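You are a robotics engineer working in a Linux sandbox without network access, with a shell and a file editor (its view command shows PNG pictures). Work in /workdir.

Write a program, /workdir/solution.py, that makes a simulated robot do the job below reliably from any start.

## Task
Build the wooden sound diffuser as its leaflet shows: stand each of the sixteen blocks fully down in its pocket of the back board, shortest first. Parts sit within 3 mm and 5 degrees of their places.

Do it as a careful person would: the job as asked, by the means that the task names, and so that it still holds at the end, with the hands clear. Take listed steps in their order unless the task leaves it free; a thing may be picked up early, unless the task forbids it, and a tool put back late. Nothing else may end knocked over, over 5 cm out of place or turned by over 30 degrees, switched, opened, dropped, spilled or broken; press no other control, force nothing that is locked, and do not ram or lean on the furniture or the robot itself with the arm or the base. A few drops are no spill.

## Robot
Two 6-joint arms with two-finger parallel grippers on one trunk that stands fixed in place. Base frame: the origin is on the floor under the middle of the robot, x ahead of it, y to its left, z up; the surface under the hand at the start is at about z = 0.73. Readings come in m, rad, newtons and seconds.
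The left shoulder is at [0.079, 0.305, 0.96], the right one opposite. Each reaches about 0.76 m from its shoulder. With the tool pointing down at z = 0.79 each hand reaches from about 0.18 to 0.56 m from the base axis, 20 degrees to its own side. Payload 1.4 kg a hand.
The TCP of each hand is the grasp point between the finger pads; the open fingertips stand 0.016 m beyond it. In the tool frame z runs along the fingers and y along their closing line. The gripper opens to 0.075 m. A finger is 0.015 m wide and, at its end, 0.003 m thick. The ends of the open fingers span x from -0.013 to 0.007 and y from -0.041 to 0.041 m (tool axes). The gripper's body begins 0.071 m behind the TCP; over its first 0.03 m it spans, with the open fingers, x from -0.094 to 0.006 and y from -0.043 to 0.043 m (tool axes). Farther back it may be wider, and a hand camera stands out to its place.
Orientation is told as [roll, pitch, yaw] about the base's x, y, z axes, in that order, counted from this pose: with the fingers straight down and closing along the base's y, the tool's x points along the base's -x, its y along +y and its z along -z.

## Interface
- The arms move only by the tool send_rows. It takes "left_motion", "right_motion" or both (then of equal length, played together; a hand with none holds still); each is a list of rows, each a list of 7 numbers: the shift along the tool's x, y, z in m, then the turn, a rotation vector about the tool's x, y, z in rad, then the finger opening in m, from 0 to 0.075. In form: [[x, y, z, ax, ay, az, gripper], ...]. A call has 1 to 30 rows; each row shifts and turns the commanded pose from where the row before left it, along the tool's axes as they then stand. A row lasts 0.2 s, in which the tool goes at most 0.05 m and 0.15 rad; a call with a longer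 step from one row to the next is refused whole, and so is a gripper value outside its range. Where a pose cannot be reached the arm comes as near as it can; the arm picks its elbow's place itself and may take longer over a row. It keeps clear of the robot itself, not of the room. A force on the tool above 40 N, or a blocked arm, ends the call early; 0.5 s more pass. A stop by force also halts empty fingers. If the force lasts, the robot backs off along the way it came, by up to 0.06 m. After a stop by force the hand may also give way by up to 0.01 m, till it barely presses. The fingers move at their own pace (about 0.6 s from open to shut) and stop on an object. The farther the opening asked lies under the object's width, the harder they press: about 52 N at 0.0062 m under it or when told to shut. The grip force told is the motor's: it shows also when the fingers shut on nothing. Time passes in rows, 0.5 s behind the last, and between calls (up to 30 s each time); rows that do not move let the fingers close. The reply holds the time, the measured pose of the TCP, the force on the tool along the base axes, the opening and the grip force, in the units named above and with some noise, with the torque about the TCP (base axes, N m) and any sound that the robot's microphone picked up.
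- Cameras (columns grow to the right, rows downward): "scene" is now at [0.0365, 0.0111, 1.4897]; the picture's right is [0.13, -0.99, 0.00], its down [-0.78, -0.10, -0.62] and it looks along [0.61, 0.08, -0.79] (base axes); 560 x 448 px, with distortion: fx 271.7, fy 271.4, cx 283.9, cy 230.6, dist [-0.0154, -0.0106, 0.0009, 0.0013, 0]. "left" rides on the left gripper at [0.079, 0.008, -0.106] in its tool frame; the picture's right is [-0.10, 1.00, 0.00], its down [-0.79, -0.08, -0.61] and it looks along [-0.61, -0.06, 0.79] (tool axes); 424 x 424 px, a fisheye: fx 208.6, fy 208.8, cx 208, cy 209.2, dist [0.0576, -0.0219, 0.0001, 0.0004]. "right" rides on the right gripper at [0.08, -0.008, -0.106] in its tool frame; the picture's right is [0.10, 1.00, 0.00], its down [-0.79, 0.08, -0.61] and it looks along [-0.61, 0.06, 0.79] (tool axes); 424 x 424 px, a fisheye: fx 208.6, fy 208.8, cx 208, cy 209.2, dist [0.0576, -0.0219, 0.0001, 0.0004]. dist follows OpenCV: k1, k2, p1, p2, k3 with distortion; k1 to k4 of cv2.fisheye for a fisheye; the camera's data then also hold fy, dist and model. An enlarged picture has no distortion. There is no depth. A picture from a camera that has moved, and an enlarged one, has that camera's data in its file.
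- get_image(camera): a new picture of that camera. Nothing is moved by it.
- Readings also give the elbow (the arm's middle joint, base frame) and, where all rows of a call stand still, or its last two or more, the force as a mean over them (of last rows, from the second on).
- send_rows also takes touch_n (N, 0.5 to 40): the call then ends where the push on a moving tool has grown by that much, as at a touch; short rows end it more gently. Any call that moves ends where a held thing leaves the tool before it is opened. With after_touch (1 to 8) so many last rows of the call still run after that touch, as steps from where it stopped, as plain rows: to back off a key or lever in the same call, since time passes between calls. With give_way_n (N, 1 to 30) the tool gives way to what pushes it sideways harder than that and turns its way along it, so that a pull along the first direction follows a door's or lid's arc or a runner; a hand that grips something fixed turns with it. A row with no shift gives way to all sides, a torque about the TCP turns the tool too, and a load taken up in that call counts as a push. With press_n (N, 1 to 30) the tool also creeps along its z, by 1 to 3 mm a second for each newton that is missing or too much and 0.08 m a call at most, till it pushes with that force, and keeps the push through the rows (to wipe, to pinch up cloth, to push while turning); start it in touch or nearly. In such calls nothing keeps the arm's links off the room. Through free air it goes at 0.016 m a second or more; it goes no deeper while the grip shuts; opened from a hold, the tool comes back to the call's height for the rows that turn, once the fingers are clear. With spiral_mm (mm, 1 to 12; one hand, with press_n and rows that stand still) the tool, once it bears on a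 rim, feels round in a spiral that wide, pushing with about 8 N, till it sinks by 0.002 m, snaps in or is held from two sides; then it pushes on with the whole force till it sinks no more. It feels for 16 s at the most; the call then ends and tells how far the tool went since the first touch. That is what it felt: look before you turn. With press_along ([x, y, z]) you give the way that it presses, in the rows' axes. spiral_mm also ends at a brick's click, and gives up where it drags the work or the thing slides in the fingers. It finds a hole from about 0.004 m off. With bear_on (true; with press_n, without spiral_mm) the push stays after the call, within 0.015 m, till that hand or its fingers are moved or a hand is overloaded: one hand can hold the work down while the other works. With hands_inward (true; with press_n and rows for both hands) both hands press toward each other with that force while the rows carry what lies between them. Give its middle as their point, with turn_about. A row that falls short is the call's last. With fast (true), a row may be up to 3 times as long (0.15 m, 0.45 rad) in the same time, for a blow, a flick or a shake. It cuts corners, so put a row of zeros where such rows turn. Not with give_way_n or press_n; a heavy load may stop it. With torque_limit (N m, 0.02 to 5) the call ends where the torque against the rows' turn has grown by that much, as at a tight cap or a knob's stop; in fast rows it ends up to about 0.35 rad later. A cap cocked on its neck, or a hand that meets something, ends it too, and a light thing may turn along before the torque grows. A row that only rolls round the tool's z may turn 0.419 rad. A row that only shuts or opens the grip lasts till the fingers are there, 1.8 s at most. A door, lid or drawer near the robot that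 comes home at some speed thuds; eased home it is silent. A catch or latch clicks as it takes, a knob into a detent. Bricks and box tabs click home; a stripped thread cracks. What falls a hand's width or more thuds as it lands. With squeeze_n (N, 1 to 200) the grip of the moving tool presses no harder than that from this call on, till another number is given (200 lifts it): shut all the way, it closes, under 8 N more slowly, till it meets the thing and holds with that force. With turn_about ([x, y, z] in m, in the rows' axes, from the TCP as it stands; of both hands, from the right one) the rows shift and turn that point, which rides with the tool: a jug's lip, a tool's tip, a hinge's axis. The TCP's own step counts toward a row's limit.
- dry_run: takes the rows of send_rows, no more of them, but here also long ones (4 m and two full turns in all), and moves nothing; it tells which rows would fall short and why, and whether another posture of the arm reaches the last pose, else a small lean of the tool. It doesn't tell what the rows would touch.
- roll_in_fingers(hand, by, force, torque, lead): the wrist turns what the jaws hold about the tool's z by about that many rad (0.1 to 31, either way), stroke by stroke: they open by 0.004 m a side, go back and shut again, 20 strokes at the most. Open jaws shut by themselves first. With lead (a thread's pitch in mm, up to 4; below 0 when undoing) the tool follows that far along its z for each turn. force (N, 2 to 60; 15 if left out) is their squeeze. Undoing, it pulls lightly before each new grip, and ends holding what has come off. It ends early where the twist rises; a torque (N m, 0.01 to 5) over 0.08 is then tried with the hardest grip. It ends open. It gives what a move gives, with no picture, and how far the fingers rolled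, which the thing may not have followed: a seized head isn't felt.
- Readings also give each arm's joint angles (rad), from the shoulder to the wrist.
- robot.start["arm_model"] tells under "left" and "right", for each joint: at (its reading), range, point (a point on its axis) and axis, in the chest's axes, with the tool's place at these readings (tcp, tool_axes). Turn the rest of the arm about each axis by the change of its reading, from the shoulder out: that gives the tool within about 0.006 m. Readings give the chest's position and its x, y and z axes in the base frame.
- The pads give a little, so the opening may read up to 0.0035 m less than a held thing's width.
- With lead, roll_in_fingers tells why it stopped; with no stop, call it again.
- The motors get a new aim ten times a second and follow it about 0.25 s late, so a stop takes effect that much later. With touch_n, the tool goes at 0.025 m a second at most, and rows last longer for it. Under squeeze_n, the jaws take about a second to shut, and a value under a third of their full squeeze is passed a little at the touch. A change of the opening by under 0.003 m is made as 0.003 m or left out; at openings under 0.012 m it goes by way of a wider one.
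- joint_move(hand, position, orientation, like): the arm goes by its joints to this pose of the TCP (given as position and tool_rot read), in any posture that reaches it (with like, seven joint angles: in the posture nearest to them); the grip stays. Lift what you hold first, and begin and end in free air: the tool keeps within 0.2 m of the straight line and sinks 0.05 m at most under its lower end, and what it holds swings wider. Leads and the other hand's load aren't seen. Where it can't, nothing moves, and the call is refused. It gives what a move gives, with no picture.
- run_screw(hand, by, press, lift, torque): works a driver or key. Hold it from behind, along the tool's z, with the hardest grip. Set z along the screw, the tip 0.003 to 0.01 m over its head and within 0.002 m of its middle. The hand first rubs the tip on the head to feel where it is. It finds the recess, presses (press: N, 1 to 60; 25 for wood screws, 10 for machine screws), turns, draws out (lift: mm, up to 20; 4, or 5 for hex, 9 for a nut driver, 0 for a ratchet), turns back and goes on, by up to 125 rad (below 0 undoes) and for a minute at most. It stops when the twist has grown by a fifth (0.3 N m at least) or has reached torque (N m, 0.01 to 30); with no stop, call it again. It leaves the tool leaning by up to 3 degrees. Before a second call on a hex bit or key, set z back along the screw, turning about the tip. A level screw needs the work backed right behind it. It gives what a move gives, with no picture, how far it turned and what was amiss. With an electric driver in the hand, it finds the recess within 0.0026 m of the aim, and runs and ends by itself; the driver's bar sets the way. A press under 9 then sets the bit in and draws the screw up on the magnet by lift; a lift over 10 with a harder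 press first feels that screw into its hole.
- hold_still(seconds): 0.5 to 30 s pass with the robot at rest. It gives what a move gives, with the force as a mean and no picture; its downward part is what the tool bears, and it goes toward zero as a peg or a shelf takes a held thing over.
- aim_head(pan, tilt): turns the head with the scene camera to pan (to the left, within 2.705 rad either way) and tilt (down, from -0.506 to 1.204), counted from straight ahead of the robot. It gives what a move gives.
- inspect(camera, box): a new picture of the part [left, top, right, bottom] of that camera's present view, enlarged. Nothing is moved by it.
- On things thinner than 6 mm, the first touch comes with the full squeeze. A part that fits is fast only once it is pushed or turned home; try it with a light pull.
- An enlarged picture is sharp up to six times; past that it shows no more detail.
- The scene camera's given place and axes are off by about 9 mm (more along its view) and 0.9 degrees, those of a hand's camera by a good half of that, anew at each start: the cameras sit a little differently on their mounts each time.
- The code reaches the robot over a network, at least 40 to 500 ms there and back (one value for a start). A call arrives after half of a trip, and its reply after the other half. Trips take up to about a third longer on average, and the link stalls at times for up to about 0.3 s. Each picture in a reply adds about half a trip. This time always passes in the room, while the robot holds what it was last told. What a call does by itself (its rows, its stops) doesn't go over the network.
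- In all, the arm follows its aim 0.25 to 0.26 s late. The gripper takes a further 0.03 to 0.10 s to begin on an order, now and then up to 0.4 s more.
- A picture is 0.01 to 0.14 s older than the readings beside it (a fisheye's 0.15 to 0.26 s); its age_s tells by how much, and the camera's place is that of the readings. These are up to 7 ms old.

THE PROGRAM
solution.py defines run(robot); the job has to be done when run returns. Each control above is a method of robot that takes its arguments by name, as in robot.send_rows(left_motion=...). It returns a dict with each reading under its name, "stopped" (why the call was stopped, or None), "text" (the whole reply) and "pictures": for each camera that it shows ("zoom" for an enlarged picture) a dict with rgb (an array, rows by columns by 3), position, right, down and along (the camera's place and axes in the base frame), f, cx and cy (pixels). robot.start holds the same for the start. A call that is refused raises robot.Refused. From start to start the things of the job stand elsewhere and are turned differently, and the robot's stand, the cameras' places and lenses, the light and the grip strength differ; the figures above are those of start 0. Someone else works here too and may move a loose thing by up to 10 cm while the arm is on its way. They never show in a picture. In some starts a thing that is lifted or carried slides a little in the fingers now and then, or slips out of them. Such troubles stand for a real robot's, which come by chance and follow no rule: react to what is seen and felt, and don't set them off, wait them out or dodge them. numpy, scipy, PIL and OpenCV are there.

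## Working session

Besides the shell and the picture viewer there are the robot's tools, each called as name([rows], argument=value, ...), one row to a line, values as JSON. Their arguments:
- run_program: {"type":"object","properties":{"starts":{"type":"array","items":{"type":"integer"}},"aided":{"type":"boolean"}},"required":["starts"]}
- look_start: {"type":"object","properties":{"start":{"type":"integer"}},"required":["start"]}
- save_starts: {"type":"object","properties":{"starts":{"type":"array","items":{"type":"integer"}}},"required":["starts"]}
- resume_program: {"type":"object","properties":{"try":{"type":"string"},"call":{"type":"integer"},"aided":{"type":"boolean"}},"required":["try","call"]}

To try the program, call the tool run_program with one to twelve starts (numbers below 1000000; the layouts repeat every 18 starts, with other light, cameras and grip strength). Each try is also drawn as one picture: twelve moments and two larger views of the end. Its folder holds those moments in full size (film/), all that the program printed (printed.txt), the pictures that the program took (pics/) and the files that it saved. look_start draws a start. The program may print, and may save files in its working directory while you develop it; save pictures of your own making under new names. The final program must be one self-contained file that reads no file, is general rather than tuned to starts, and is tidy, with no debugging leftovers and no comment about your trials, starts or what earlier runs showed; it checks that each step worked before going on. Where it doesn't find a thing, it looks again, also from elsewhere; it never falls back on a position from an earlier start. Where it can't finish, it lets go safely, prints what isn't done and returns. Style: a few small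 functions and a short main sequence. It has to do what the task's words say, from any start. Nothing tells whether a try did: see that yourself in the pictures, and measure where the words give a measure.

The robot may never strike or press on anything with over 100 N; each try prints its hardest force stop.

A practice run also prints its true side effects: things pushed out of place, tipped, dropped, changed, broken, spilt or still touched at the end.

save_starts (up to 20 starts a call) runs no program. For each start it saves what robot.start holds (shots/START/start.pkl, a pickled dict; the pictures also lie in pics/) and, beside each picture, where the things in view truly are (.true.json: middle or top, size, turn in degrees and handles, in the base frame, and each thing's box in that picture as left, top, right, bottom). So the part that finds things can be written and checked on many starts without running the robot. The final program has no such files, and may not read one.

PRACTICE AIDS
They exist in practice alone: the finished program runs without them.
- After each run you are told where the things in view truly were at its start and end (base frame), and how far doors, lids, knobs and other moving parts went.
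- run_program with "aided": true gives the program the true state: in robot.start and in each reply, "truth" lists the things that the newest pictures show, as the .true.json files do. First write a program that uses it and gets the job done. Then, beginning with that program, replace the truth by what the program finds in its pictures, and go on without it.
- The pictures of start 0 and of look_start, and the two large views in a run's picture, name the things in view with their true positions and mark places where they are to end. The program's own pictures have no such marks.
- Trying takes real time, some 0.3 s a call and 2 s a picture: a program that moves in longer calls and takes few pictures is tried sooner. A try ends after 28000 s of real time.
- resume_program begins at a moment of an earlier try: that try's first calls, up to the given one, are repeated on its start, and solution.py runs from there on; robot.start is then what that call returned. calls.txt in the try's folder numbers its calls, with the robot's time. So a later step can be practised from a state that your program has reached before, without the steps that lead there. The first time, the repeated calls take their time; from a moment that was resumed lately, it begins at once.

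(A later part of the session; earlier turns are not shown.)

run_program(starts=[684,685,686,687,688,689,690,691,692,693,694,695])

```text
start 684: the program ran to its end; ended at 916 s after 578 calls; force stops 0; side effects: none; picture: runs/049_start684/film.png
truly, at the start (base frame, m): pale diffuser block middle [0.551, -0.213, 0.745], turned 97.0 degrees; pale diffuser block middle [0.586, -0.146, 0.745], turned -133.0 degrees; pale diffuser block middle [0.306, 0.13, 0.745], turned -100.0 degrees; pale diffuser block middle [0.592, -0.324, 0.745], turned 144.0 degrees; orange diffuser block middle [0.592, 0.196, 0.755], turned 45.0 degrees; orange diffuser block middle [0.454, -0.336, 0.755], turned 69.0 degrees; orange diffuser block middle [0.293, -0.2, 0.755], turned 63.0 degrees; orange diffuser block middle [0.327, 0.224, 0.755], turned -81.0 degrees; teal diffuser block middle [0.488, 0.133, 0.765], turned -56.0 degrees; teal diffuser block middle [0.46, -0.266, 0.765], turned -25.0 degrees; teal diffuser block middle [0.319, -0.296, 0.765], turned 146.0 degrees; teal diffuser block middle [0.494, 0.214, 0.765], turned 100.0 degrees; dark diffuser block middle [0.376, -0.213, 0.775], turned -95.0 degrees; dark diffuser block middle [0.562, 0.122, 0.775], turned -144.0 degrees; dark diffuser block middle [0.378, 0.118, 0.775], turned 22.0 degrees; dark diffuser block middle [0.574, 0.005, 0.775], turned -111.0 degrees
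truly, at the end (base frame, m): pale diffuser block middle [0.353, -0.069, 0.76], turned 90.0 degrees; pale diffuser block middle [0.488, -0.114, 0.76], turned 180.0 degrees; pale diffuser block middle [0.443, 0.02, 0.76], turned -90.0 degrees; pale diffuser block middle [0.397, -0.024, 0.76], turned 90.0 degrees; orange diffuser block middle [0.488, -0.025, 0.77], turned 0.0 degrees; orange diffuser block middle [0.442, -0.114, 0.77], turned 0.0 degrees; orange diffuser block middle [0.398, -0.069, 0.77], turned 89.0 degrees; orange diffuser block middle [0.353, 0.02, 0.77], turned 0.0 degrees; teal diffuser block middle [0.398, 0.02, 0.78], turned -91.0 degrees; teal diffuser block middle [0.443, -0.024, 0.78], turned 0.0 degrees; teal diffuser block middle [0.488, -0.069, 0.78], turned 180.0 degrees; teal diffuser block middle [0.353, -0.114, 0.78], turned 90.0 degrees; dark diffuser block middle [0.398, -0.114, 0.79], turned -90.0 degrees; dark diffuser block middle [0.353, -0.025, 0.79], turned -180.0 degrees; dark diffuser block middle [0.443, -0.07, 0.79], turned 0.0 degrees; dark diffuser block middle [0.487, 0.02, 0.79], turned -90.0 degrees
All sixteen blocks are in their pockets.

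start 685: the program ran to its end; ended at 1058 s after 636 calls; force stops 0; side effects: none; picture: runs/049_start685/film.png
truly, at the start (base frame, m): pale diffuser block middle [0.568, -0.334, 0.745], turned 166.0 degrees; pale diffuser block middle [0.431, 0.109, 0.745], turned -92.0 degrees; pale diffuser block middle [0.412, 0.19, 0.745], turned 89.0 degrees; pale diffuser block middle [0.594, -0.21, 0.745], turned -98.0 degrees; orange diffuser block middle [0.592, 0.147, 0.755], turned -146.0 degrees; orange diffuser block middle [0.304, -0.29, 0.755], turned -137.0 degrees; orange diffuser block middle [0.519, -0.205, 0.755], turned 3.0 degrees; orange diffuser block middle [0.588, 0.033, 0.755], turned -59.0 degrees; teal diffuser block middle [0.456, -0.235, 0.765], turned -161.0 degrees; teal diffuser block middle [0.379, -0.21, 0.765], turned 20.0 degrees; teal diffuser block middle [0.293, -0.212, 0.765], turned -73.0 degrees; teal diffuser block middle [0.302, 0.122, 0.765], turned 1.0 degrees; dark diffuser block middle [0.422, -0.32, 0.775], turned 14.0 degrees; dark diffuser block middle [0.362, 0.126, 0.775], turned 78.0 degrees; dark diffuser block middle [0.493, 0.133, 0.775], turned 8.0 degrees; dark diffuser block middle [0.567, -0.086, 0.775], turned -100.0 degrees
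truly, at the end (base frame, m): pale diffuser block middle [0.398, -0.024, 0.76], turned 180.0 degrees; pale diffuser block middle [0.443, 0.02, 0.76], turned -90.0 degrees; pale diffuser block middle [0.353, -0.07, 0.76], turned -90.0 degrees; pale diffuser block middle [0.488, -0.114, 0.76], turned -90.0 degrees; orange diffuser block middle [0.398, -0.07, 0.77], turned 180.0 degrees; orange diffuser block middle [0.443, -0.114, 0.77], turned -90.0 degrees; orange diffuser block middle [0.353, 0.02, 0.77], turned 90.0 degrees; orange diffuser block middle [0.487, -0.024, 0.77], turned -90.0 degrees; teal diffuser block middle [0.443, -0.025, 0.78], turned -180.0 degrees; teal diffuser block middle [0.487, -0.07, 0.78], turned 0.0 degrees; teal diffuser block middle [0.353, -0.114, 0.78], turned -89.0 degrees; teal diffuser block middle [0.398, 0.02, 0.78], turned -90.0 degrees; dark diffuser block middle [0.443, -0.069, 0.79], turned 0.0 degrees; dark diffuser block middle [0.353, -0.025, 0.79], turned 0.0 degrees; dark diffuser block middle [0.488, 0.02, 0.79], turned -1.0 degrees; dark diffuser block middle [0.398, -0.114, 0.79], turned -89.0 degrees
Trying anew: the fingers do not hold the block.
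Trying anew: stopped in row 7 (right hand): the held thing left the tool; the commanded pose is now the measured one.
All sixteen blocks are in their pockets.

start 686: the program ran to its end; ended at 989 s after 575 calls; force stops 0; side effects: none; picture: runs/049_start686/film.png
truly, at the start (base frame, m): pale diffuser block middle [0.576, -0.211, 0.745], turned 51.0 degrees; pale diffuser block middle [0.398, 0.113, 0.745], turned 101.0 degrees; pale diffuser block middle [0.587, 0.103, 0.745], turned -160.0 degrees; pale diffuser block middle [0.59, -0.318, 0.745], turned -164.0 degrees; orange diffuser block middle [0.476, 0.185, 0.755], turned -71.0 degrees; orange diffuser block middle [0.462, -0.213, 0.755], turned 164.0 degrees; orange diffuser block middle [0.326, -0.32, 0.755], turned 143.0 degrees; orange diffuser block middle [0.374, 0.205, 0.755], turned 32.0 degrees; teal diffuser block middle [0.581, 0.0, 0.765], turned 51.0 degrees; teal diffuser block middle [0.378, -0.228, 0.765], turned 175.0 degrees; teal diffuser block middle [0.298, -0.247, 0.765], turned -53.0 degrees; teal diffuser block middle [0.503, 0.112, 0.765], turned 3.0 degrees; dark diffuser block middle [0.429, -0.311, 0.775], turned -15.0 degrees; dark diffuser block middle [0.275, 0.12, 0.775], turned -173.0 degrees; dark diffuser block middle [0.266, 0.194, 0.775], turned 179.0 degrees; dark diffuser block middle [0.585, -0.085, 0.775], turned -91.0 degrees
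truly, at the end (base frame, m): pale diffuser block middle [0.488, -0.114, 0.76], turned 0.0 degrees; pale diffuser block middle [0.398, -0.025, 0.76], turned 90.0 degrees; pale diffuser block middle [0.443, 0.02, 0.76], turned -180.0 degrees; pale diffuser block middle [0.353, -0.069, 0.76], turned 0.0 degrees; orange diffuser block middle [0.487, -0.025, 0.77], turned 0.0 degrees; orange diffuser block middle [0.398, -0.069, 0.77], turned -90.0 degrees; orange diffuser block middle [0.443, -0.114, 0.77], turned -180.0 degrees; orange diffuser block middle [0.353, 0.02, 0.77], turned 0.0 degrees; teal diffuser block middle [0.443, -0.025, 0.78], turned 0.0 degrees; teal diffuser block middle [0.488, -0.069, 0.78], turned -91.0 degrees; teal diffuser block middle [0.353, -0.114, 0.78], turned -90.0 degrees; teal diffuser block middle [0.398, 0.02, 0.78], turned 0.0 degrees; dark diffuser block middle [0.443, -0.07, 0.79], turned 0.0 degrees; dark diffuser block middle [0.488, 0.02, 0.79], turned -180.0 degrees; dark diffuser block middle [0.353, -0.025, 0.79], turned -180.0 degrees; dark diffuser block middle [0.398, -0.114, 0.79], turned -90.0 degrees
Trying anew: the block is no longer where it was.
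All sixteen blocks are in their pockets.

start 687: the program ran to its end; ended at 1398 s after 705 calls; force stops 0; side effects: none; picture: runs/049_start687/film.png
truly, at the start (base frame, m): pale diffuser block middle [0.314, -0.106, 0.745], turned -77.0 degrees; pale diffuser block middle [0.477, 0.15, 0.745], turned -114.0 degrees; pale diffuser block middle [0.387, 0.221, 0.745], turned -116.0 degrees; pale diffuser block middle [0.48, -0.207, 0.745], turned 136.0 degrees; orange diffuser block middle [0.541, 0.267, 0.755], turned 25.0 degrees; orange diffuser block middle [0.622, -0.17, 0.755], turned -32.0 degrees; orange diffuser block middle [0.619, -0.28, 0.755], turned -120.0 degrees; orange diffuser block middle [0.627, 0.041, 0.755], turned -95.0 degrees; teal diffuser block middle [0.544, 0.2, 0.765], turned -96.0 degrees; teal diffuser block middle [0.367, 0.143, 0.765], turned -180.0 degrees; teal diffuser block middle [0.345, -0.219, 0.765], turned -73.0 degrees; teal diffuser block middle [0.632, 0.101, 0.765], turned -1.0 degrees; dark diffuser block middle [0.553, -0.166, 0.775], turned -19.0 degrees; dark diffuser block middle [0.477, 0.222, 0.775], turned -90.0 degrees; dark diffuser block middle [0.615, 0.224, 0.775], turned 66.0 degrees; dark diffuser block middle [0.634, -0.034, 0.775], turned -83.0 degrees
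truly, at the end (base frame, m): pale diffuser block middle [0.403, -0.02, 0.76], turned -90.0 degrees; pale diffuser block middle [0.493, 0.07, 0.76], turned -1.0 degrees; pale diffuser block middle [0.448, 0.025, 0.76], turned -91.0 degrees; pale diffuser block middle [0.538, -0.064, 0.76], turned 90.0 degrees; orange diffuser block middle [0.403, 0.07, 0.77], turned 180.0 degrees; orange diffuser block middle [0.448, -0.019, 0.77], turned 90.0 degrees; orange diffuser block middle [0.493, -0.064, 0.77], turned -90.0 degrees; orange diffuser block middle [0.538, 0.025, 0.77], turned -90.0 degrees; teal diffuser block middle [0.493, 0.025, 0.78], turned -90.0 degrees; teal diffuser block middle [0.448, 0.07, 0.78], turned -90.0 degrees; teal diffuser block middle [0.538, -0.019, 0.78], turned -90.0 degrees; teal diffuser block middle [0.403, -0.064, 0.78], turned -90.0 degrees; dark diffuser block middle [0.448, -0.064, 0.79], turned 0.0 degrees; dark diffuser block middle [0.403, 0.025, 0.79], turned 180.0 degrees; dark diffuser block middle [0.538, 0.07, 0.79], turned 90.0 degrees; dark diffuser block middle [0.493, -0.019, 0.79], turned -90.0 degrees
Trying anew: stopped in row 7 (left hand): the held thing left the tool; the commanded pose is now the measured one.
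Trying anew: the block is no longer where it was.
All sixteen blocks are in their pockets.

start 688: the program ran to its end; ended at 1154 s after 628 calls; force stops 0; side effects: none; picture: runs/049_start688/film.png
truly, at the start (base frame, m): pale diffuser block middle [0.344, -0.193, 0.745], turned -12.0 degrees; pale diffuser block middle [0.474, 0.177, 0.745], turned 137.0 degrees; pale diffuser block middle [0.315, 0.114, 0.745], turned -38.0 degrees; pale diffuser block middle [0.476, -0.212, 0.745], turned -31.0 degrees; orange diffuser block middle [0.383, 0.12, 0.755], turned -91.0 degrees; orange diffuser block middle [0.182, -0.228, 0.755], turned -156.0 degrees; orange diffuser block middle [0.184, -0.373, 0.755], turned 0.0 degrees; orange diffuser block middle [0.488, 0.01, 0.755], turned -90.0 degrees; teal diffuser block middle [0.477, -0.085, 0.765], turned 156.0 degrees; teal diffuser block middle [0.504, -0.301, 0.765], turned 82.0 degrees; teal diffuser block middle [0.253, -0.207, 0.765], turned -138.0 degrees; teal diffuser block middle [0.477, 0.094, 0.765], turned 132.0 degrees; dark diffuser block middle [0.248, -0.331, 0.775], turned 111.0 degrees; dark diffuser block middle [0.387, 0.185, 0.775], turned -88.0 degrees; dark diffuser block middle [0.234, 0.143, 0.775], turned -19.0 degrees; dark diffuser block middle [0.411, -0.265, 0.775], turned -179.0 degrees
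truly, at the end (base frame, m): pale diffuser block middle [0.342, 0.02, 0.76], turned 0.0 degrees; pale diffuser block middle [0.253, -0.069, 0.76], turned 0.0 degrees; pale diffuser block middle [0.388, -0.114, 0.76], turned -180.0 degrees; pale diffuser block middle [0.298, -0.024, 0.76], turned 0.0 degrees; orange diffuser block middle [0.388, -0.025, 0.77], turned -90.0 degrees; orange diffuser block middle [0.343, -0.114, 0.77], turned -90.0 degrees; orange diffuser block middle [0.297, -0.069, 0.77], turned 0.0 degrees; orange diffuser block middle [0.253, 0.02, 0.77], turned -90.0 degrees; teal diffuser block middle [0.343, -0.024, 0.78], turned 90.0 degrees; teal diffuser block middle [0.388, -0.069, 0.78], turned 90.0 degrees; teal diffuser block middle [0.253, -0.114, 0.78], turned 90.0 degrees; teal diffuser block middle [0.298, 0.02, 0.78], turned 180.0 degrees; dark diffuser block middle [0.298, -0.114, 0.79], turned 90.0 degrees; dark diffuser block middle [0.387, 0.02, 0.79], turned -90.0 degrees; dark diffuser block middle [0.253, -0.025, 0.79], turned -90.0 degrees; dark diffuser block middle [0.343, -0.07, 0.79], turned -90.0 degrees
All sixteen blocks are in their pockets.

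start 689: the program ran to its end; ended at 961 s after 624 calls; force stops 0; side effects: none; picture: runs/049_start689/film.png
truly, at the start (base frame, m): pale diffuser block middle [0.509, -0.295, 0.745], turned -60.0 degrees; pale diffuser block middle [0.574, 0.223, 0.745], turned 75.0 degrees; pale diffuser block middle [0.358, 0.205, 0.745], turned -104.0 degrees; pale diffuser block middle [0.597, -0.168, 0.745], turned -97.0 degrees; orange diffuser block middle [0.566, 0.002, 0.755], turned 174.0 degrees; orange diffuser block middle [0.292, -0.369, 0.755], turned -105.0 degrees; orange diffuser block middle [0.3, -0.217, 0.755], turned -162.0 degrees; orange diffuser block middle [0.589, -0.238, 0.755], turned -112.0 degrees; teal diffuser block middle [0.487, 0.113, 0.765], turned -81.0 degrees; teal diffuser block middle [0.404, -0.32, 0.765], turned -71.0 degrees; teal diffuser block middle [0.292, -0.299, 0.765], turned 33.0 degrees; teal diffuser block middle [0.588, 0.097, 0.765], turned 132.0 degrees; dark diffuser block middle [0.432, -0.233, 0.775], turned -106.0 degrees; dark diffuser block middle [0.452, 0.209, 0.775], turned -87.0 degrees; dark diffuser block middle [0.286, 0.117, 0.775], turned 84.0 degrees; dark diffuser block middle [0.589, -0.081, 0.775], turned -122.0 degrees
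truly, at the end (base frame, m): pale diffuser block middle [0.488, -0.114, 0.76], turned 0.0 degrees; pale diffuser block middle [0.443, 0.02, 0.76], turned 90.0 degrees; pale diffuser block middle [0.398, -0.024, 0.76], turned -180.0 degrees; pale diffuser block middle [0.353, -0.069, 0.76], turned -90.0 degrees; orange diffuser block middle [0.353, 0.02, 0.77], turned 90.0 degrees; orange diffuser block middle [0.398, -0.07, 0.77], turned -90.0 degrees; orange diffuser block middle [0.443, -0.114, 0.77], turned 90.0 degrees; orange diffuser block middle [0.488, -0.025, 0.77], turned -90.0 degrees; teal diffuser block middle [0.398, 0.02, 0.78], turned -90.0 degrees; teal diffuser block middle [0.488, -0.069, 0.78], turned 0.0 degrees; teal diffuser block middle [0.443, -0.024, 0.78], turned 180.0 degrees; teal diffuser block middle [0.353, -0.114, 0.78], turned 89.0 degrees; dark diffuser block middle [0.443, -0.069, 0.79], turned -91.0 degrees; dark diffuser block middle [0.488, 0.02, 0.79], turned -91.0 degrees; dark diffuser block middle [0.354, -0.025, 0.79], turned 90.0 degrees; dark diffuser block middle [0.398, -0.114, 0.79], turned -180.0 degrees
Trying anew: the block is no longer where it was.
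All sixteen blocks are in their pockets.

start 690: the program ran to its end; ended at 1003 s after 628 calls; force stops 1, the hardest at 63 N; side effects: none; picture: runs/049_start690/film.png
truly, at the start (base frame, m): pale diffuser block middle [0.45, -0.273, 0.745], turned -147.0 degrees; pale diffuser block middle [0.469, 0.2, 0.745], turned -80.0 degrees; pale diffuser block middle [0.283, 0.119, 0.745], turned 66.0 degrees; pale diffuser block middle [0.372, -0.305, 0.745], turned -65.0 degrees; orange diffuser block middle [0.307, 0.186, 0.755], turned 5.0 degrees; orange diffuser block middle [0.358, -0.208, 0.755], turned -90.0 degrees; orange diffuser block middle [0.241, -0.206, 0.755], turned 5.0 degrees; orange diffuser block middle [0.5, 0.12, 0.755], turned -126.0 degrees; teal diffuser block middle [0.537, 0.203, 0.765], turned 98.0 degrees; teal diffuser block middle [0.226, -0.295, 0.765], turned -60.0 degrees; teal diffuser block middle [0.297, -0.276, 0.765], turned 112.0 degrees; teal diffuser block middle [0.52, 0.002, 0.765], turned 22.0 degrees; dark diffuser block middle [0.465, -0.193, 0.775], turned 111.0 degrees; dark diffuser block middle [0.378, 0.193, 0.775], turned 26.0 degrees; dark diffuser block middle [0.428, 0.129, 0.775], turned 171.0 degrees; dark diffuser block middle [0.529, -0.274, 0.775], turned 56.0 degrees
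truly, at the end (base frame, m): pale diffuser block middle [0.347, -0.024, 0.76], turned -90.0 degrees; pale diffuser block middle [0.303, -0.069, 0.76], turned 179.0 degrees; pale diffuser block middle [0.393, 0.02, 0.76], turned -180.0 degrees; pale diffuser block middle [0.437, -0.114, 0.76], turned -1.0 degrees; orange diffuser block middle [0.348, -0.069, 0.77], turned 0.0 degrees; orange diffuser block middle [0.393, -0.114, 0.77], turned 179.0 degrees; orange diffuser block middle [0.303, 0.021, 0.77], turned 180.0 degrees; orange diffuser block middle [0.437, -0.024, 0.77], turned -179.0 degrees; teal diffuser block middle [0.303, -0.114, 0.78], turned 0.0 degrees; teal diffuser block middle [0.393, -0.024, 0.78], turned 0.0 degrees; teal diffuser block middle [0.437, -0.069, 0.78], turned -180.0 degrees; teal diffuser block middle [0.348, 0.02, 0.78], turned 0.0 degrees; dark diffuser block middle [0.393, -0.069, 0.79], turned 89.0 degrees; dark diffuser block middle [0.303, -0.024, 0.79], turned -90.0 degrees; dark diffuser block middle [0.437, 0.021, 0.79], turned -90.0 degrees; dark diffuser block middle [0.348, -0.114, 0.79], turned 90.0 degrees
Trying anew: stopped in row 1 (right hand): the force on the tool passed its limit at 63 N (the readings are from after the stop); the commanded pose is now the measured one.
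Trying anew: stopped in row 7 (left hand): the held thing left the tool; the commanded pose is now the measured one.
All sixteen blocks are in their pockets.

start 691: the program ran to its end; ended at 883 s after 562 calls; force stops 0; side effects: none; picture: runs/049_start691/film.png
truly, at the start (base frame, m): pale diffuser block middle [0.578, -0.244, 0.745], turned 151.0 degrees; pale diffuser block middle [0.437, 0.209, 0.745], turned -83.0 degrees; pale diffuser block middle [0.357, 0.22, 0.745], turned -162.0 degrees; pale diffuser block middle [0.659, -0.318, 0.745], turned 123.0 degrees; orange diffuser block middle [0.521, 0.202, 0.755], turned -74.0 degrees; orange diffuser block middle [0.471, -0.327, 0.755], turned -179.0 degrees; orange diffuser block middle [0.274, -0.352, 0.755], turned -114.0 degrees; orange diffuser block middle [0.435, 0.101, 0.755], turned -108.0 degrees; teal diffuser block middle [0.5, 0.113, 0.765], turned -87.0 degrees; teal diffuser block middle [0.482, -0.246, 0.765], turned 165.0 degrees; teal diffuser block middle [0.298, -0.23, 0.765], turned -140.0 degrees; teal diffuser block middle [0.585, 0.096, 0.765], turned 176.0 degrees; dark diffuser block middle [0.392, -0.211, 0.775], turned -177.0 degrees; dark diffuser block middle [0.599, 0.172, 0.775], turned -9.0 degrees; dark diffuser block middle [0.338, 0.147, 0.775], turned 55.0 degrees; dark diffuser block middle [0.575, -0.012, 0.775], turned 6.0 degrees
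truly, at the end (base frame, m): pale diffuser block middle [0.487, -0.114, 0.76], turned -180.0 degrees; pale diffuser block middle [0.398, -0.025, 0.76], turned -89.0 degrees; pale diffuser block middle [0.353, -0.07, 0.76], turned -89.0 degrees; pale diffuser block middle [0.443, 0.02, 0.76], turned 180.0 degrees; orange diffuser block middle [0.487, -0.025, 0.77], turned -90.0 degrees; orange diffuser block middle [0.398, -0.07, 0.77], turned 0.0 degrees; orange diffuser block middle [0.442, -0.114, 0.77], turned 180.0 degrees; orange diffuser block middle [0.353, 0.02, 0.77], turned -90.0 degrees; teal diffuser block middle [0.353, -0.114, 0.78], turned -180.0 degrees; teal diffuser block middle [0.488, -0.07, 0.78], turned 180.0 degrees; teal diffuser block middle [0.443, -0.025, 0.78], turned -90.0 degrees; teal diffuser block middle [0.398, 0.02, 0.78], turned 180.0 degrees; dark diffuser block middle [0.443, -0.07, 0.79], turned 180.0 degrees; dark diffuser block middle [0.487, 0.02, 0.79], turned 0.0 degrees; dark diffuser block middle [0.353, -0.025, 0.79], turned 0.0 degrees; dark diffuser block middle [0.398, -0.114, 0.79], turned 1.0 degrees
All sixteen blocks are in their pockets.

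start 692: the program ran to its end; ended at 2384 s after 1286 calls; force stops 0; side effects: none; picture: runs/049_start692/film.png
truly, at the start (base frame, m): pale diffuser block middle [0.585, 0.03, 0.745], turned -11.0 degrees; pale diffuser block middle [0.43, 0.215, 0.745], turned -21.0 degrees; pale diffuser block middle [0.331, 0.118, 0.745], turned -131.0 degrees; pale diffuser block middle [0.577, -0.273, 0.745], turned -105.0 degrees; orange diffuser block middle [0.496, 0.128, 0.755], turned -55.0 degrees; orange diffuser block middle [0.591, -0.133, 0.755], turned -3.0 degrees; orange diffuser block middle [0.322, -0.205, 0.755], turned 178.0 degrees; orange diffuser block middle [0.564, -0.053, 0.755], turned -1.0 degrees; teal diffuser block middle [0.659, 0.221, 0.765], turned -128.0 degrees; teal diffuser block middle [0.29, -0.368, 0.765], turned 36.0 degrees; teal diffuser block middle [0.306, -0.299, 0.765], turned 113.0 degrees; teal diffuser block middle [0.602, 0.093, 0.765], turned -90.0 degrees; dark diffuser block middle [0.504, -0.269, 0.775], turned -141.0 degrees; dark diffuser block middle [0.405, 0.152, 0.775], turned -92.0 degrees; dark diffuser block middle [0.342, 0.201, 0.775], turned -13.0 degrees; dark diffuser block middle [0.596, 0.152, 0.775], turned -98.0 degrees
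truly, at the end (base frame, m): pale diffuser block middle [0.353, -0.069, 0.76], turned -90.0 degrees; pale diffuser block middle [0.443, 0.02, 0.76], turned 90.0 degrees; pale diffuser block middle [0.398, -0.024, 0.76], turned -90.0 degrees; pale diffuser block middle [0.488, -0.114, 0.76], turned -91.0 degrees; orange diffuser block middle [0.353, 0.02, 0.77], turned 0.0 degrees; orange diffuser block middle [0.398, -0.069, 0.77], turned 90.0 degrees; orange diffuser block middle [0.443, -0.114, 0.77], turned 90.0 degrees; orange diffuser block middle [0.488, -0.024, 0.77], turned -1.0 degrees; teal diffuser block middle [0.488, -0.07, 0.78], turned -90.0 degrees; teal diffuser block middle [0.398, 0.02, 0.78], turned 90.0 degrees; teal diffuser block middle [0.443, -0.024, 0.78], turned 180.0 degrees; teal diffuser block middle [0.353, -0.114, 0.78], turned -180.0 degrees; dark diffuser block middle [0.398, -0.114, 0.79], turned 180.0 degrees; dark diffuser block middle [0.488, 0.02, 0.79], turned -90.0 degrees; dark diffuser block middle [0.354, -0.025, 0.79], turned -90.0 degrees; dark diffuser block middle [0.635, 0.147, 0.776], turned -92.0 degrees
Trying anew: stopped in row 7 (left hand): the held thing left the tool; the commanded pose is now the measured one.
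Not done: pockets still empty: dark 1

start 693: the program ran to its end; ended at 936 s after 578 calls; force stops 0; side effects: none; picture: runs/049_start693/film.png
truly, at the start (base frame, m): pale diffuser block middle [0.629, -0.182, 0.745], turned 57.0 degrees; pale diffuser block middle [0.425, 0.113, 0.745], turned -79.0 degrees; pale diffuser block middle [0.336, 0.185, 0.745], turned 86.0 degrees; pale diffuser block middle [0.638, -0.107, 0.745], turned 40.0 degrees; orange diffuser block middle [0.318, 0.121, 0.755], turned 52.0 degrees; orange diffuser block middle [0.481, -0.291, 0.755], turned 84.0 degrees; orange diffuser block middle [0.542, -0.217, 0.755], turned -128.0 degrees; orange diffuser block middle [0.614, -0.021, 0.755], turned 3.0 degrees; teal diffuser block middle [0.487, 0.112, 0.765], turned -99.0 degrees; teal diffuser block middle [0.399, -0.216, 0.765], turned -173.0 degrees; teal diffuser block middle [0.4, -0.287, 0.765], turned -49.0 degrees; teal diffuser block middle [0.618, 0.071, 0.765], turned -172.0 degrees; dark diffuser block middle [0.466, -0.204, 0.775], turned -102.0 degrees; dark diffuser block middle [0.535, 0.202, 0.775], turned 13.0 degrees; dark diffuser block middle [0.405, 0.193, 0.775], turned 100.0 degrees; dark diffuser block middle [0.612, -0.305, 0.775], turned 87.0 degrees
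truly, at the end (base frame, m): pale diffuser block middle [0.538, -0.115, 0.76], turned 90.0 degrees; pale diffuser block middle [0.448, -0.025, 0.76], turned -90.0 degrees; pale diffuser block middle [0.403, -0.07, 0.76], turned 90.0 degrees; pale diffuser block middle [0.493, 0.02, 0.76], turned -1.0 degrees; orange diffuser block middle [0.403, 0.02, 0.77], turned 90.0 degrees; orange diffuser block middle [0.493, -0.114, 0.77], turned 89.0 degrees; orange diffuser block middle [0.448, -0.07, 0.77], turned -90.0 degrees; orange diffuser block middle [0.538, -0.024, 0.77], turned 0.0 degrees; teal diffuser block middle [0.448, 0.02, 0.78], turned -90.0 degrees; teal diffuser block middle [0.492, -0.024, 0.78], turned -90.0 degrees; teal diffuser block middle [0.537, -0.07, 0.78], turned 0.0 degrees; teal diffuser block middle [0.403, -0.115, 0.78], turned 90.0 degrees; dark diffuser block middle [0.448, -0.114, 0.79], turned -90.0 degrees; dark diffuser block middle [0.537, 0.02, 0.79], turned 0.0 degrees; dark diffuser block middle [0.403, -0.025, 0.79], turned 0.0 degrees; dark diffuser block middle [0.492, -0.069, 0.79], turned 90.0 degrees
All sixteen blocks are in their pockets.

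start 694: the program ran to its end; ended at 830 s after 532 calls; force stops 0; side effects: none; picture: runs/049_start694/film.png
truly, at the start (base frame, m): pale diffuser block middle [0.514, -0.21, 0.745], turned -87.0 degrees; pale diffuser block middle [0.596, -0.061, 0.745], turned 27.0 degrees; pale diffuser block middle [0.338, 0.194, 0.745], turned 111.0 degrees; pale diffuser block middle [0.577, -0.179, 0.745], turned -157.0 degrees; orange diffuser block middle [0.427, 0.126, 0.755], turned -159.0 degrees; orange diffuser block middle [0.421, -0.196, 0.755], turned 24.0 degrees; orange diffuser block middle [0.283, -0.313, 0.755], turned 92.0 degrees; orange diffuser block middle [0.551, -0.274, 0.755], turned -119.0 degrees; teal diffuser block middle [0.602, 0.204, 0.765], turned -88.0 degrees; teal diffuser block middle [0.284, -0.208, 0.765], turned -61.0 degrees; teal diffuser block middle [0.39, -0.328, 0.765], turned -68.0 degrees; teal diffuser block middle [0.583, 0.084, 0.765], turned -74.0 degrees; dark diffuser block middle [0.462, -0.307, 0.775], turned -84.0 degrees; dark diffuser block middle [0.423, 0.204, 0.775], turned 142.0 degrees; dark diffuser block middle [0.528, 0.183, 0.775], turned 180.0 degrees; dark diffuser block middle [0.5, 0.115, 0.775], turned 55.0 degrees
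truly, at the end (base frame, m): pale diffuser block middle [0.488, -0.114, 0.76], turned -180.0 degrees; pale diffuser block middle [0.398, -0.024, 0.76], turned 0.0 degrees; pale diffuser block middle [0.443, 0.02, 0.76], turned 90.0 degrees; pale diffuser block middle [0.353, -0.069, 0.76], turned -180.0 degrees; orange diffuser block middle [0.488, -0.025, 0.77], turned -91.0 degrees; orange diffuser block middle [0.442, -0.114, 0.77], turned 90.0 degrees; orange diffuser block middle [0.398, -0.069, 0.77], turned 180.0 degrees; orange diffuser block middle [0.353, 0.02, 0.77], turned -90.0 degrees; teal diffuser block middle [0.353, -0.115, 0.78], turned 180.0 degrees; teal diffuser block middle [0.443, -0.025, 0.78], turned 0.0 degrees; teal diffuser block middle [0.487, -0.069, 0.78], turned -90.0 degrees; teal diffuser block middle [0.398, 0.02, 0.78], turned -90.0 degrees; dark diffuser block middle [0.398, -0.114, 0.79], turned 0.0 degrees; dark diffuser block middle [0.353, -0.025, 0.79], turned 90.0 degrees; dark diffuser block middle [0.443, -0.07, 0.79], turned 90.0 degrees; dark diffuser block middle [0.488, 0.02, 0.79], turned 1.0 degrees
All sixteen blocks are in their pockets.

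start 695: the program ran to its end; ended at 932 s after 592 calls; force stops 0; side effects: none; picture: runs/049_start695/film.png
truly, at the start (base frame, m): pale diffuser block middle [0.455, -0.196, 0.745], turned -22.0 degrees; pale diffuser block middle [0.285, 0.128, 0.745], turned 19.0 degrees; pale diffuser block middle [0.649, 0.191, 0.745], turned 162.0 degrees; pale diffuser block middle [0.579, -0.158, 0.745], turned -167.0 degrees; orange diffuser block middle [0.578, -0.063, 0.755], turned 163.0 degrees; orange diffuser block middle [0.536, -0.271, 0.755], turned -72.0 degrees; orange diffuser block middle [0.322, -0.315, 0.755], turned 55.0 degrees; orange diffuser block middle [0.34, 0.194, 0.755], turned 87.0 degrees; teal diffuser block middle [0.403, 0.209, 0.765], turned 109.0 degrees; teal diffuser block middle [0.285, -0.235, 0.765], turned -80.0 degrees; teal diffuser block middle [0.459, -0.271, 0.765], turned 32.0 degrees; teal diffuser block middle [0.578, 0.076, 0.765], turned -53.0 degrees; dark diffuser block middle [0.576, -0.337, 0.775], turned -6.0 degrees; dark diffuser block middle [0.493, 0.198, 0.775], turned -61.0 degrees; dark diffuser block middle [0.371, 0.123, 0.775], turned -92.0 degrees; dark diffuser block middle [0.478, 0.122, 0.775], turned -167.0 degrees
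truly, at the end (base frame, m): pale diffuser block middle [0.353, -0.07, 0.76], turned -90.0 degrees; pale diffuser block middle [0.442, 0.02, 0.76], turned 90.0 degrees; pale diffuser block middle [0.398, -0.025, 0.76], turned -179.0 degrees; pale diffuser block middle [0.488, -0.114, 0.76], turned 180.0 degrees; orange diffuser block middle [0.488, -0.024, 0.77], turned -180.0 degrees; orange diffuser block middle [0.397, -0.069, 0.77], turned 90.0 degrees; orange diffuser block middle [0.443, -0.114, 0.77], turned 89.0 degrees; orange diffuser block middle [0.353, 0.02, 0.77], turned 90.0 degrees; teal diffuser block middle [0.398, 0.02, 0.78], turned 90.0 degrees; teal diffuser block middle [0.488, -0.07, 0.78], turned -90.0 degrees; teal diffuser block middle [0.353, -0.114, 0.78], turned 0.0 degrees; teal diffuser block middle [0.443, -0.024, 0.78], turned -90.0 degrees; dark diffuser block middle [0.488, 0.02, 0.79], turned -1.0 degrees; dark diffuser block middle [0.398, -0.114, 0.79], turned -90.0 degrees; dark diffuser block middle [0.443, -0.069, 0.79], turned 180.0 degrees; dark diffuser block middle [0.353, -0.024, 0.79], turned 90.0 degrees
All sixteen blocks are in their pockets.
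```

```bash
cd /workdir/dev; grep -n "force on the tool" -B14 -A6 ../runs/049_start690/calls.txt | cut -c1-200; cat tl.py; cat pm.py
```

```text
import glob,json,sys
run=sys.argv[1]; lo,hi=int(sys.argv[2]),int(sys.argv[3])
calls=[l.split() for l in open(f'/workdir/runs/{run}/calls.txt')]
fs=sorted(glob.glob(f'/workdir/runs/{run}/pics/*zoom.json'),key=lambda f:int(f.split('/')[-1].split('_')[0]))
ins=[c for c in calls if c[3]=='inspect']; last=None
for i,(f,c) in enumerate(zip(fs,ins),1):
    p=[round(x,2) for x in json.load(open(f))['position']]
    if lo<=i<=hi and p!=last: print(f'p{i} c{c[0]} {float(c[1]):.0f}s','H' if p[2]>1.3 else '%.2f,%.2f,%.2f'%tuple(p),end=' | ')
    last=p
import sys,cv2,glob,numpy as np
cols,size=int(sys.argv[1]),int(sys.argv[2]); ims=[]
for a in sys.argv[3:]:
    run,n=a.split(':'); fs=sorted(glob.glob(f'/workdir/runs/{run}/pics/*zoom.png'),key=lambda f:int(f.split('/')[-1].split('_')[0])); im=cv2.imread(fs[int(n)-1]); im=(255*(im/255.)**.7).astype(np.uint8)
    f=size/max(im.shape[:2]); im=cv2.resize(im,None,fx=f,fy=f,interpolation=cv2.INTER_AREA); o=np.zeros((size,size,3),np.uint8); o[:im.shape[0],:im.shape[1]]=im[:size,:size]
    cv2.putText(o,a[9:],(5,16),0,.55,(0,255,255),1); ims.append(o)
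ims+=[ims[0]*0]*(-len(ims)%cols)
cv2.imwrite('/workdir/dev/z.png',np.vstack([np.hstack(ims[i:i+cols]) for i in range(0,len(ims),cols)]))
```

View /workdir/runs/049_start692/film.png

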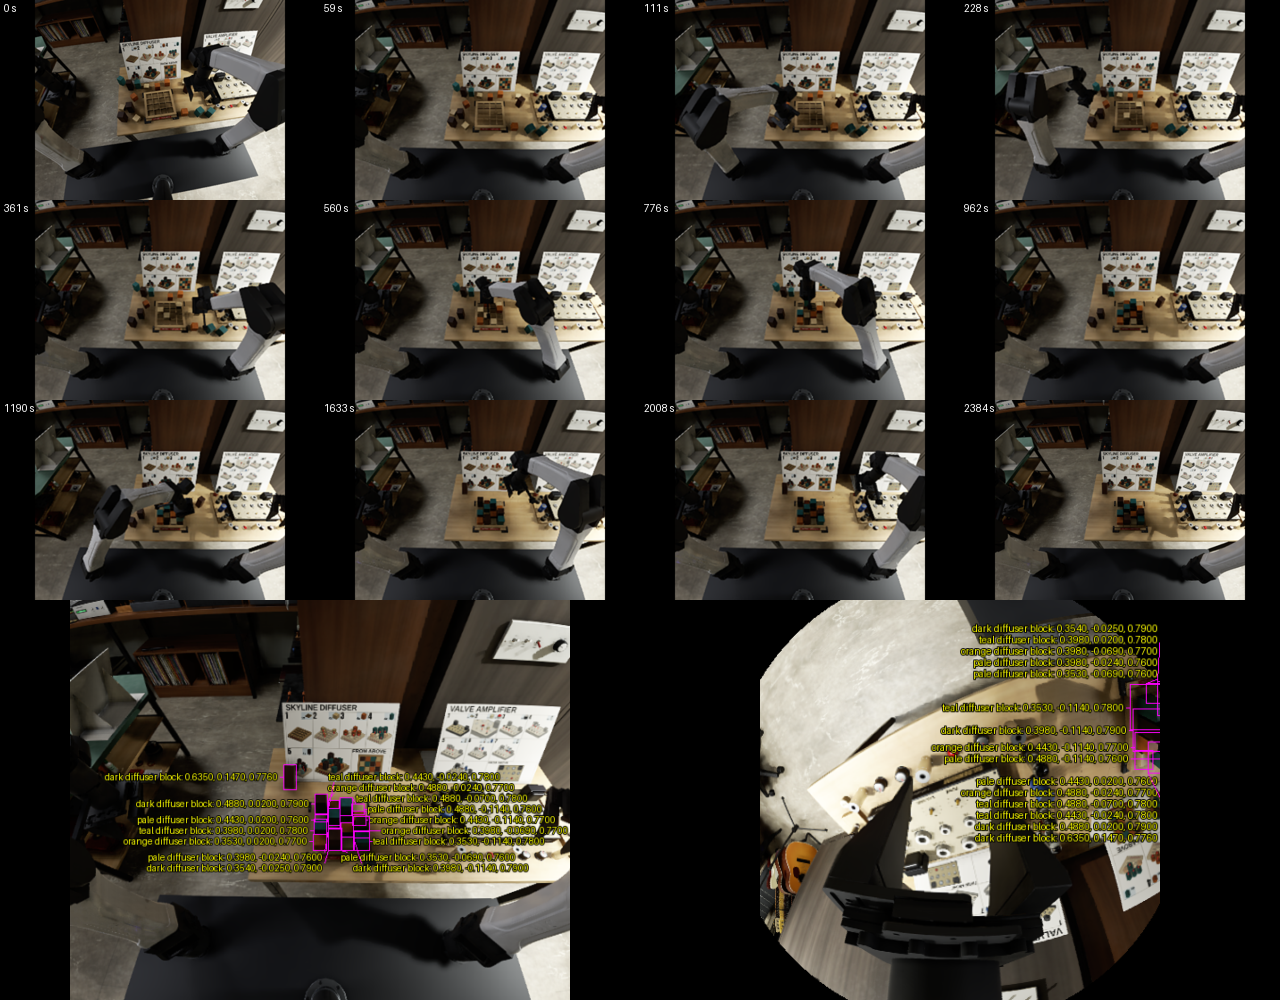

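```bash
cd /workdir/dev; awk '{print $1,$2,$4}' ../runs/049_start692/calls.txt | awk '$2>880 && $2<1300' | awk '{printf "%s:%d:%s ", $1,$2,substr($3,1,4)}' | cut -c1-100; echo; python tl.py 049_start692 185 300; echo; head -3 ../runs/049_start690/calls.txt; grep -c . ../runs/049_start690/calls.txt; grep -n -i "stop" ../runs/049_start690/calls.txt | head
```

```text
435:882:send 436:882:insp 437:885:send 438:885:insp 439:888:send 440:890:send 441:893:send 442:894:j

p189 c494 987s 0.28,0.22,1.02 | p198 c506 1009s 0.28,-0.31,1.02 | p207 c518 1034s 0.35,0.13,1.01 | p216 c530 1058s 0.35,-0.22,1.01 | p225 c542 1083s 0.34,0.26,1.01 | p226 c543 1085s 0.35,0.26,1.01 | p234 c554 1103s 0.35,-0.35,1.01 | p243 c566 1126s 0.30,0.21,1.05 | p252 c578 1146s 0.31,-0.30,1.05 | p261 c590 1169s 0.48,0.11,0.92 | p262 c592 1172s 0.48,0.11,0.88 | p263 c597 1182s 0.48,0.11,0.87 | p264 c600 1191s 0.36,0.02,0.93 | p266 c604 1197s 0.36,0.01,0.88 | p267 c609 1207s 0.36,0.01,0.86 | p268 c613 1214s 0.36,0.01,0.90 | p269 c617 1223s H | p271 c620 1229s 0.42,-0.35,0.95 | p272 c622 1232s 0.42,-0.34,0.92 | p274 c629 1247s 0.29,-0.12,1.00 | p276 c633 1255s 0.29,-0.12,0.93 | p277 c638 1265s 0.29,-0.12,0.91 | p278 c642 1272s 0.30,-0.11,0.95 | p279 c645 1278s H | p281 c648 1283s 0.24,0.23,0.95 | p282 c650 1286s 0.24,0.23,0.92 | p284 c657 1303s 0.36,0.08,0.99 | p286 c661 1310s 0.36,0.08,0.92 | p287 c667 1323s 0.36,0.08,0.90 | p288 c671 1330s 0.36,0.08,0.94 | p289 c675 1338s H | p291 c678 1344s 0.29,0.16,0.93 | p292 c680 1346s 0.29,0.16,0.91 | p293 c685 1357s 0.29,0.16,0.90 | p294 c687 1362s 0.37,0.03,0.99 | p296 c691 1369s 0.37,0.02,0.91 | p297 c698 1384s 0.37,0.02,0.89 | p298 c702 1391s 0.37,0.02,0.93 | p299 c705 1397s H | 
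1 2.2 s send_rows
2 4.6 s send_rows
3 5.9 s aim_head
628
```

```bash
cd /workdir/dev; python tl.py 049_start692 160 189; echo; python tl.py 049_start692 299 345
```

```text
p163 c460 928s 0.46,0.26,0.88 | p167 c465 936s 0.43,0.18,0.90 | p171 c470 945s 0.28,0.19,1.04 | p180 c482 968s 0.28,-0.29,1.04 | p189 c494 987s 0.28,0.22,1.02 | 
p299 c705 1397s H | p311 c718 1417s 0.35,0.24,0.98 | p320 c728 1431s 0.33,0.27,0.98 | p327 c736 1442s 0.36,0.22,0.98 | p333 c743 1451s 0.38,0.24,0.98 | p341 c752 1463s 0.37,0.27,0.98 | 
```

```bash
cd /workdir/dev; python tl.py 049_start692 135 163; R=049_start692; python pm.py 4 320 $R:143 $R:146 $R:148 $R:150 $R:163 $R:164 $R:167 $R:168 $R:301 $R:302 $R:311 $R:312
```

```text
p136 c388 784s 0.34,-0.03,0.91 | p137 c398 806s 0.34,-0.03,0.89 | p138 c402 814s 0.34,-0.03,0.93 | p139 c406 822s H | p141 c409 827s 0.56,0.31,0.90 | p142 c411 831s 0.56,0.31,0.87 | p143 c415 838s 0.56,0.31,0.86 | p144 c418 848s 0.35,-0.06,0.94 | p146 c422 855s 0.35,-0.07,0.87 | p147 c425 861s 0.36,-0.07,0.85 | p148 c429 868s 0.35,-0.07,0.89 | p149 c433 876s H | p151 c436 883s 0.48,0.17,0.94 | p152 c438 886s 0.48,0.17,0.91 | p153 c448 908s H | p158 c454 919s 0.44,0.22,0.89 | p163 c460 928s 0.46,0.26,0.88 | 
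```

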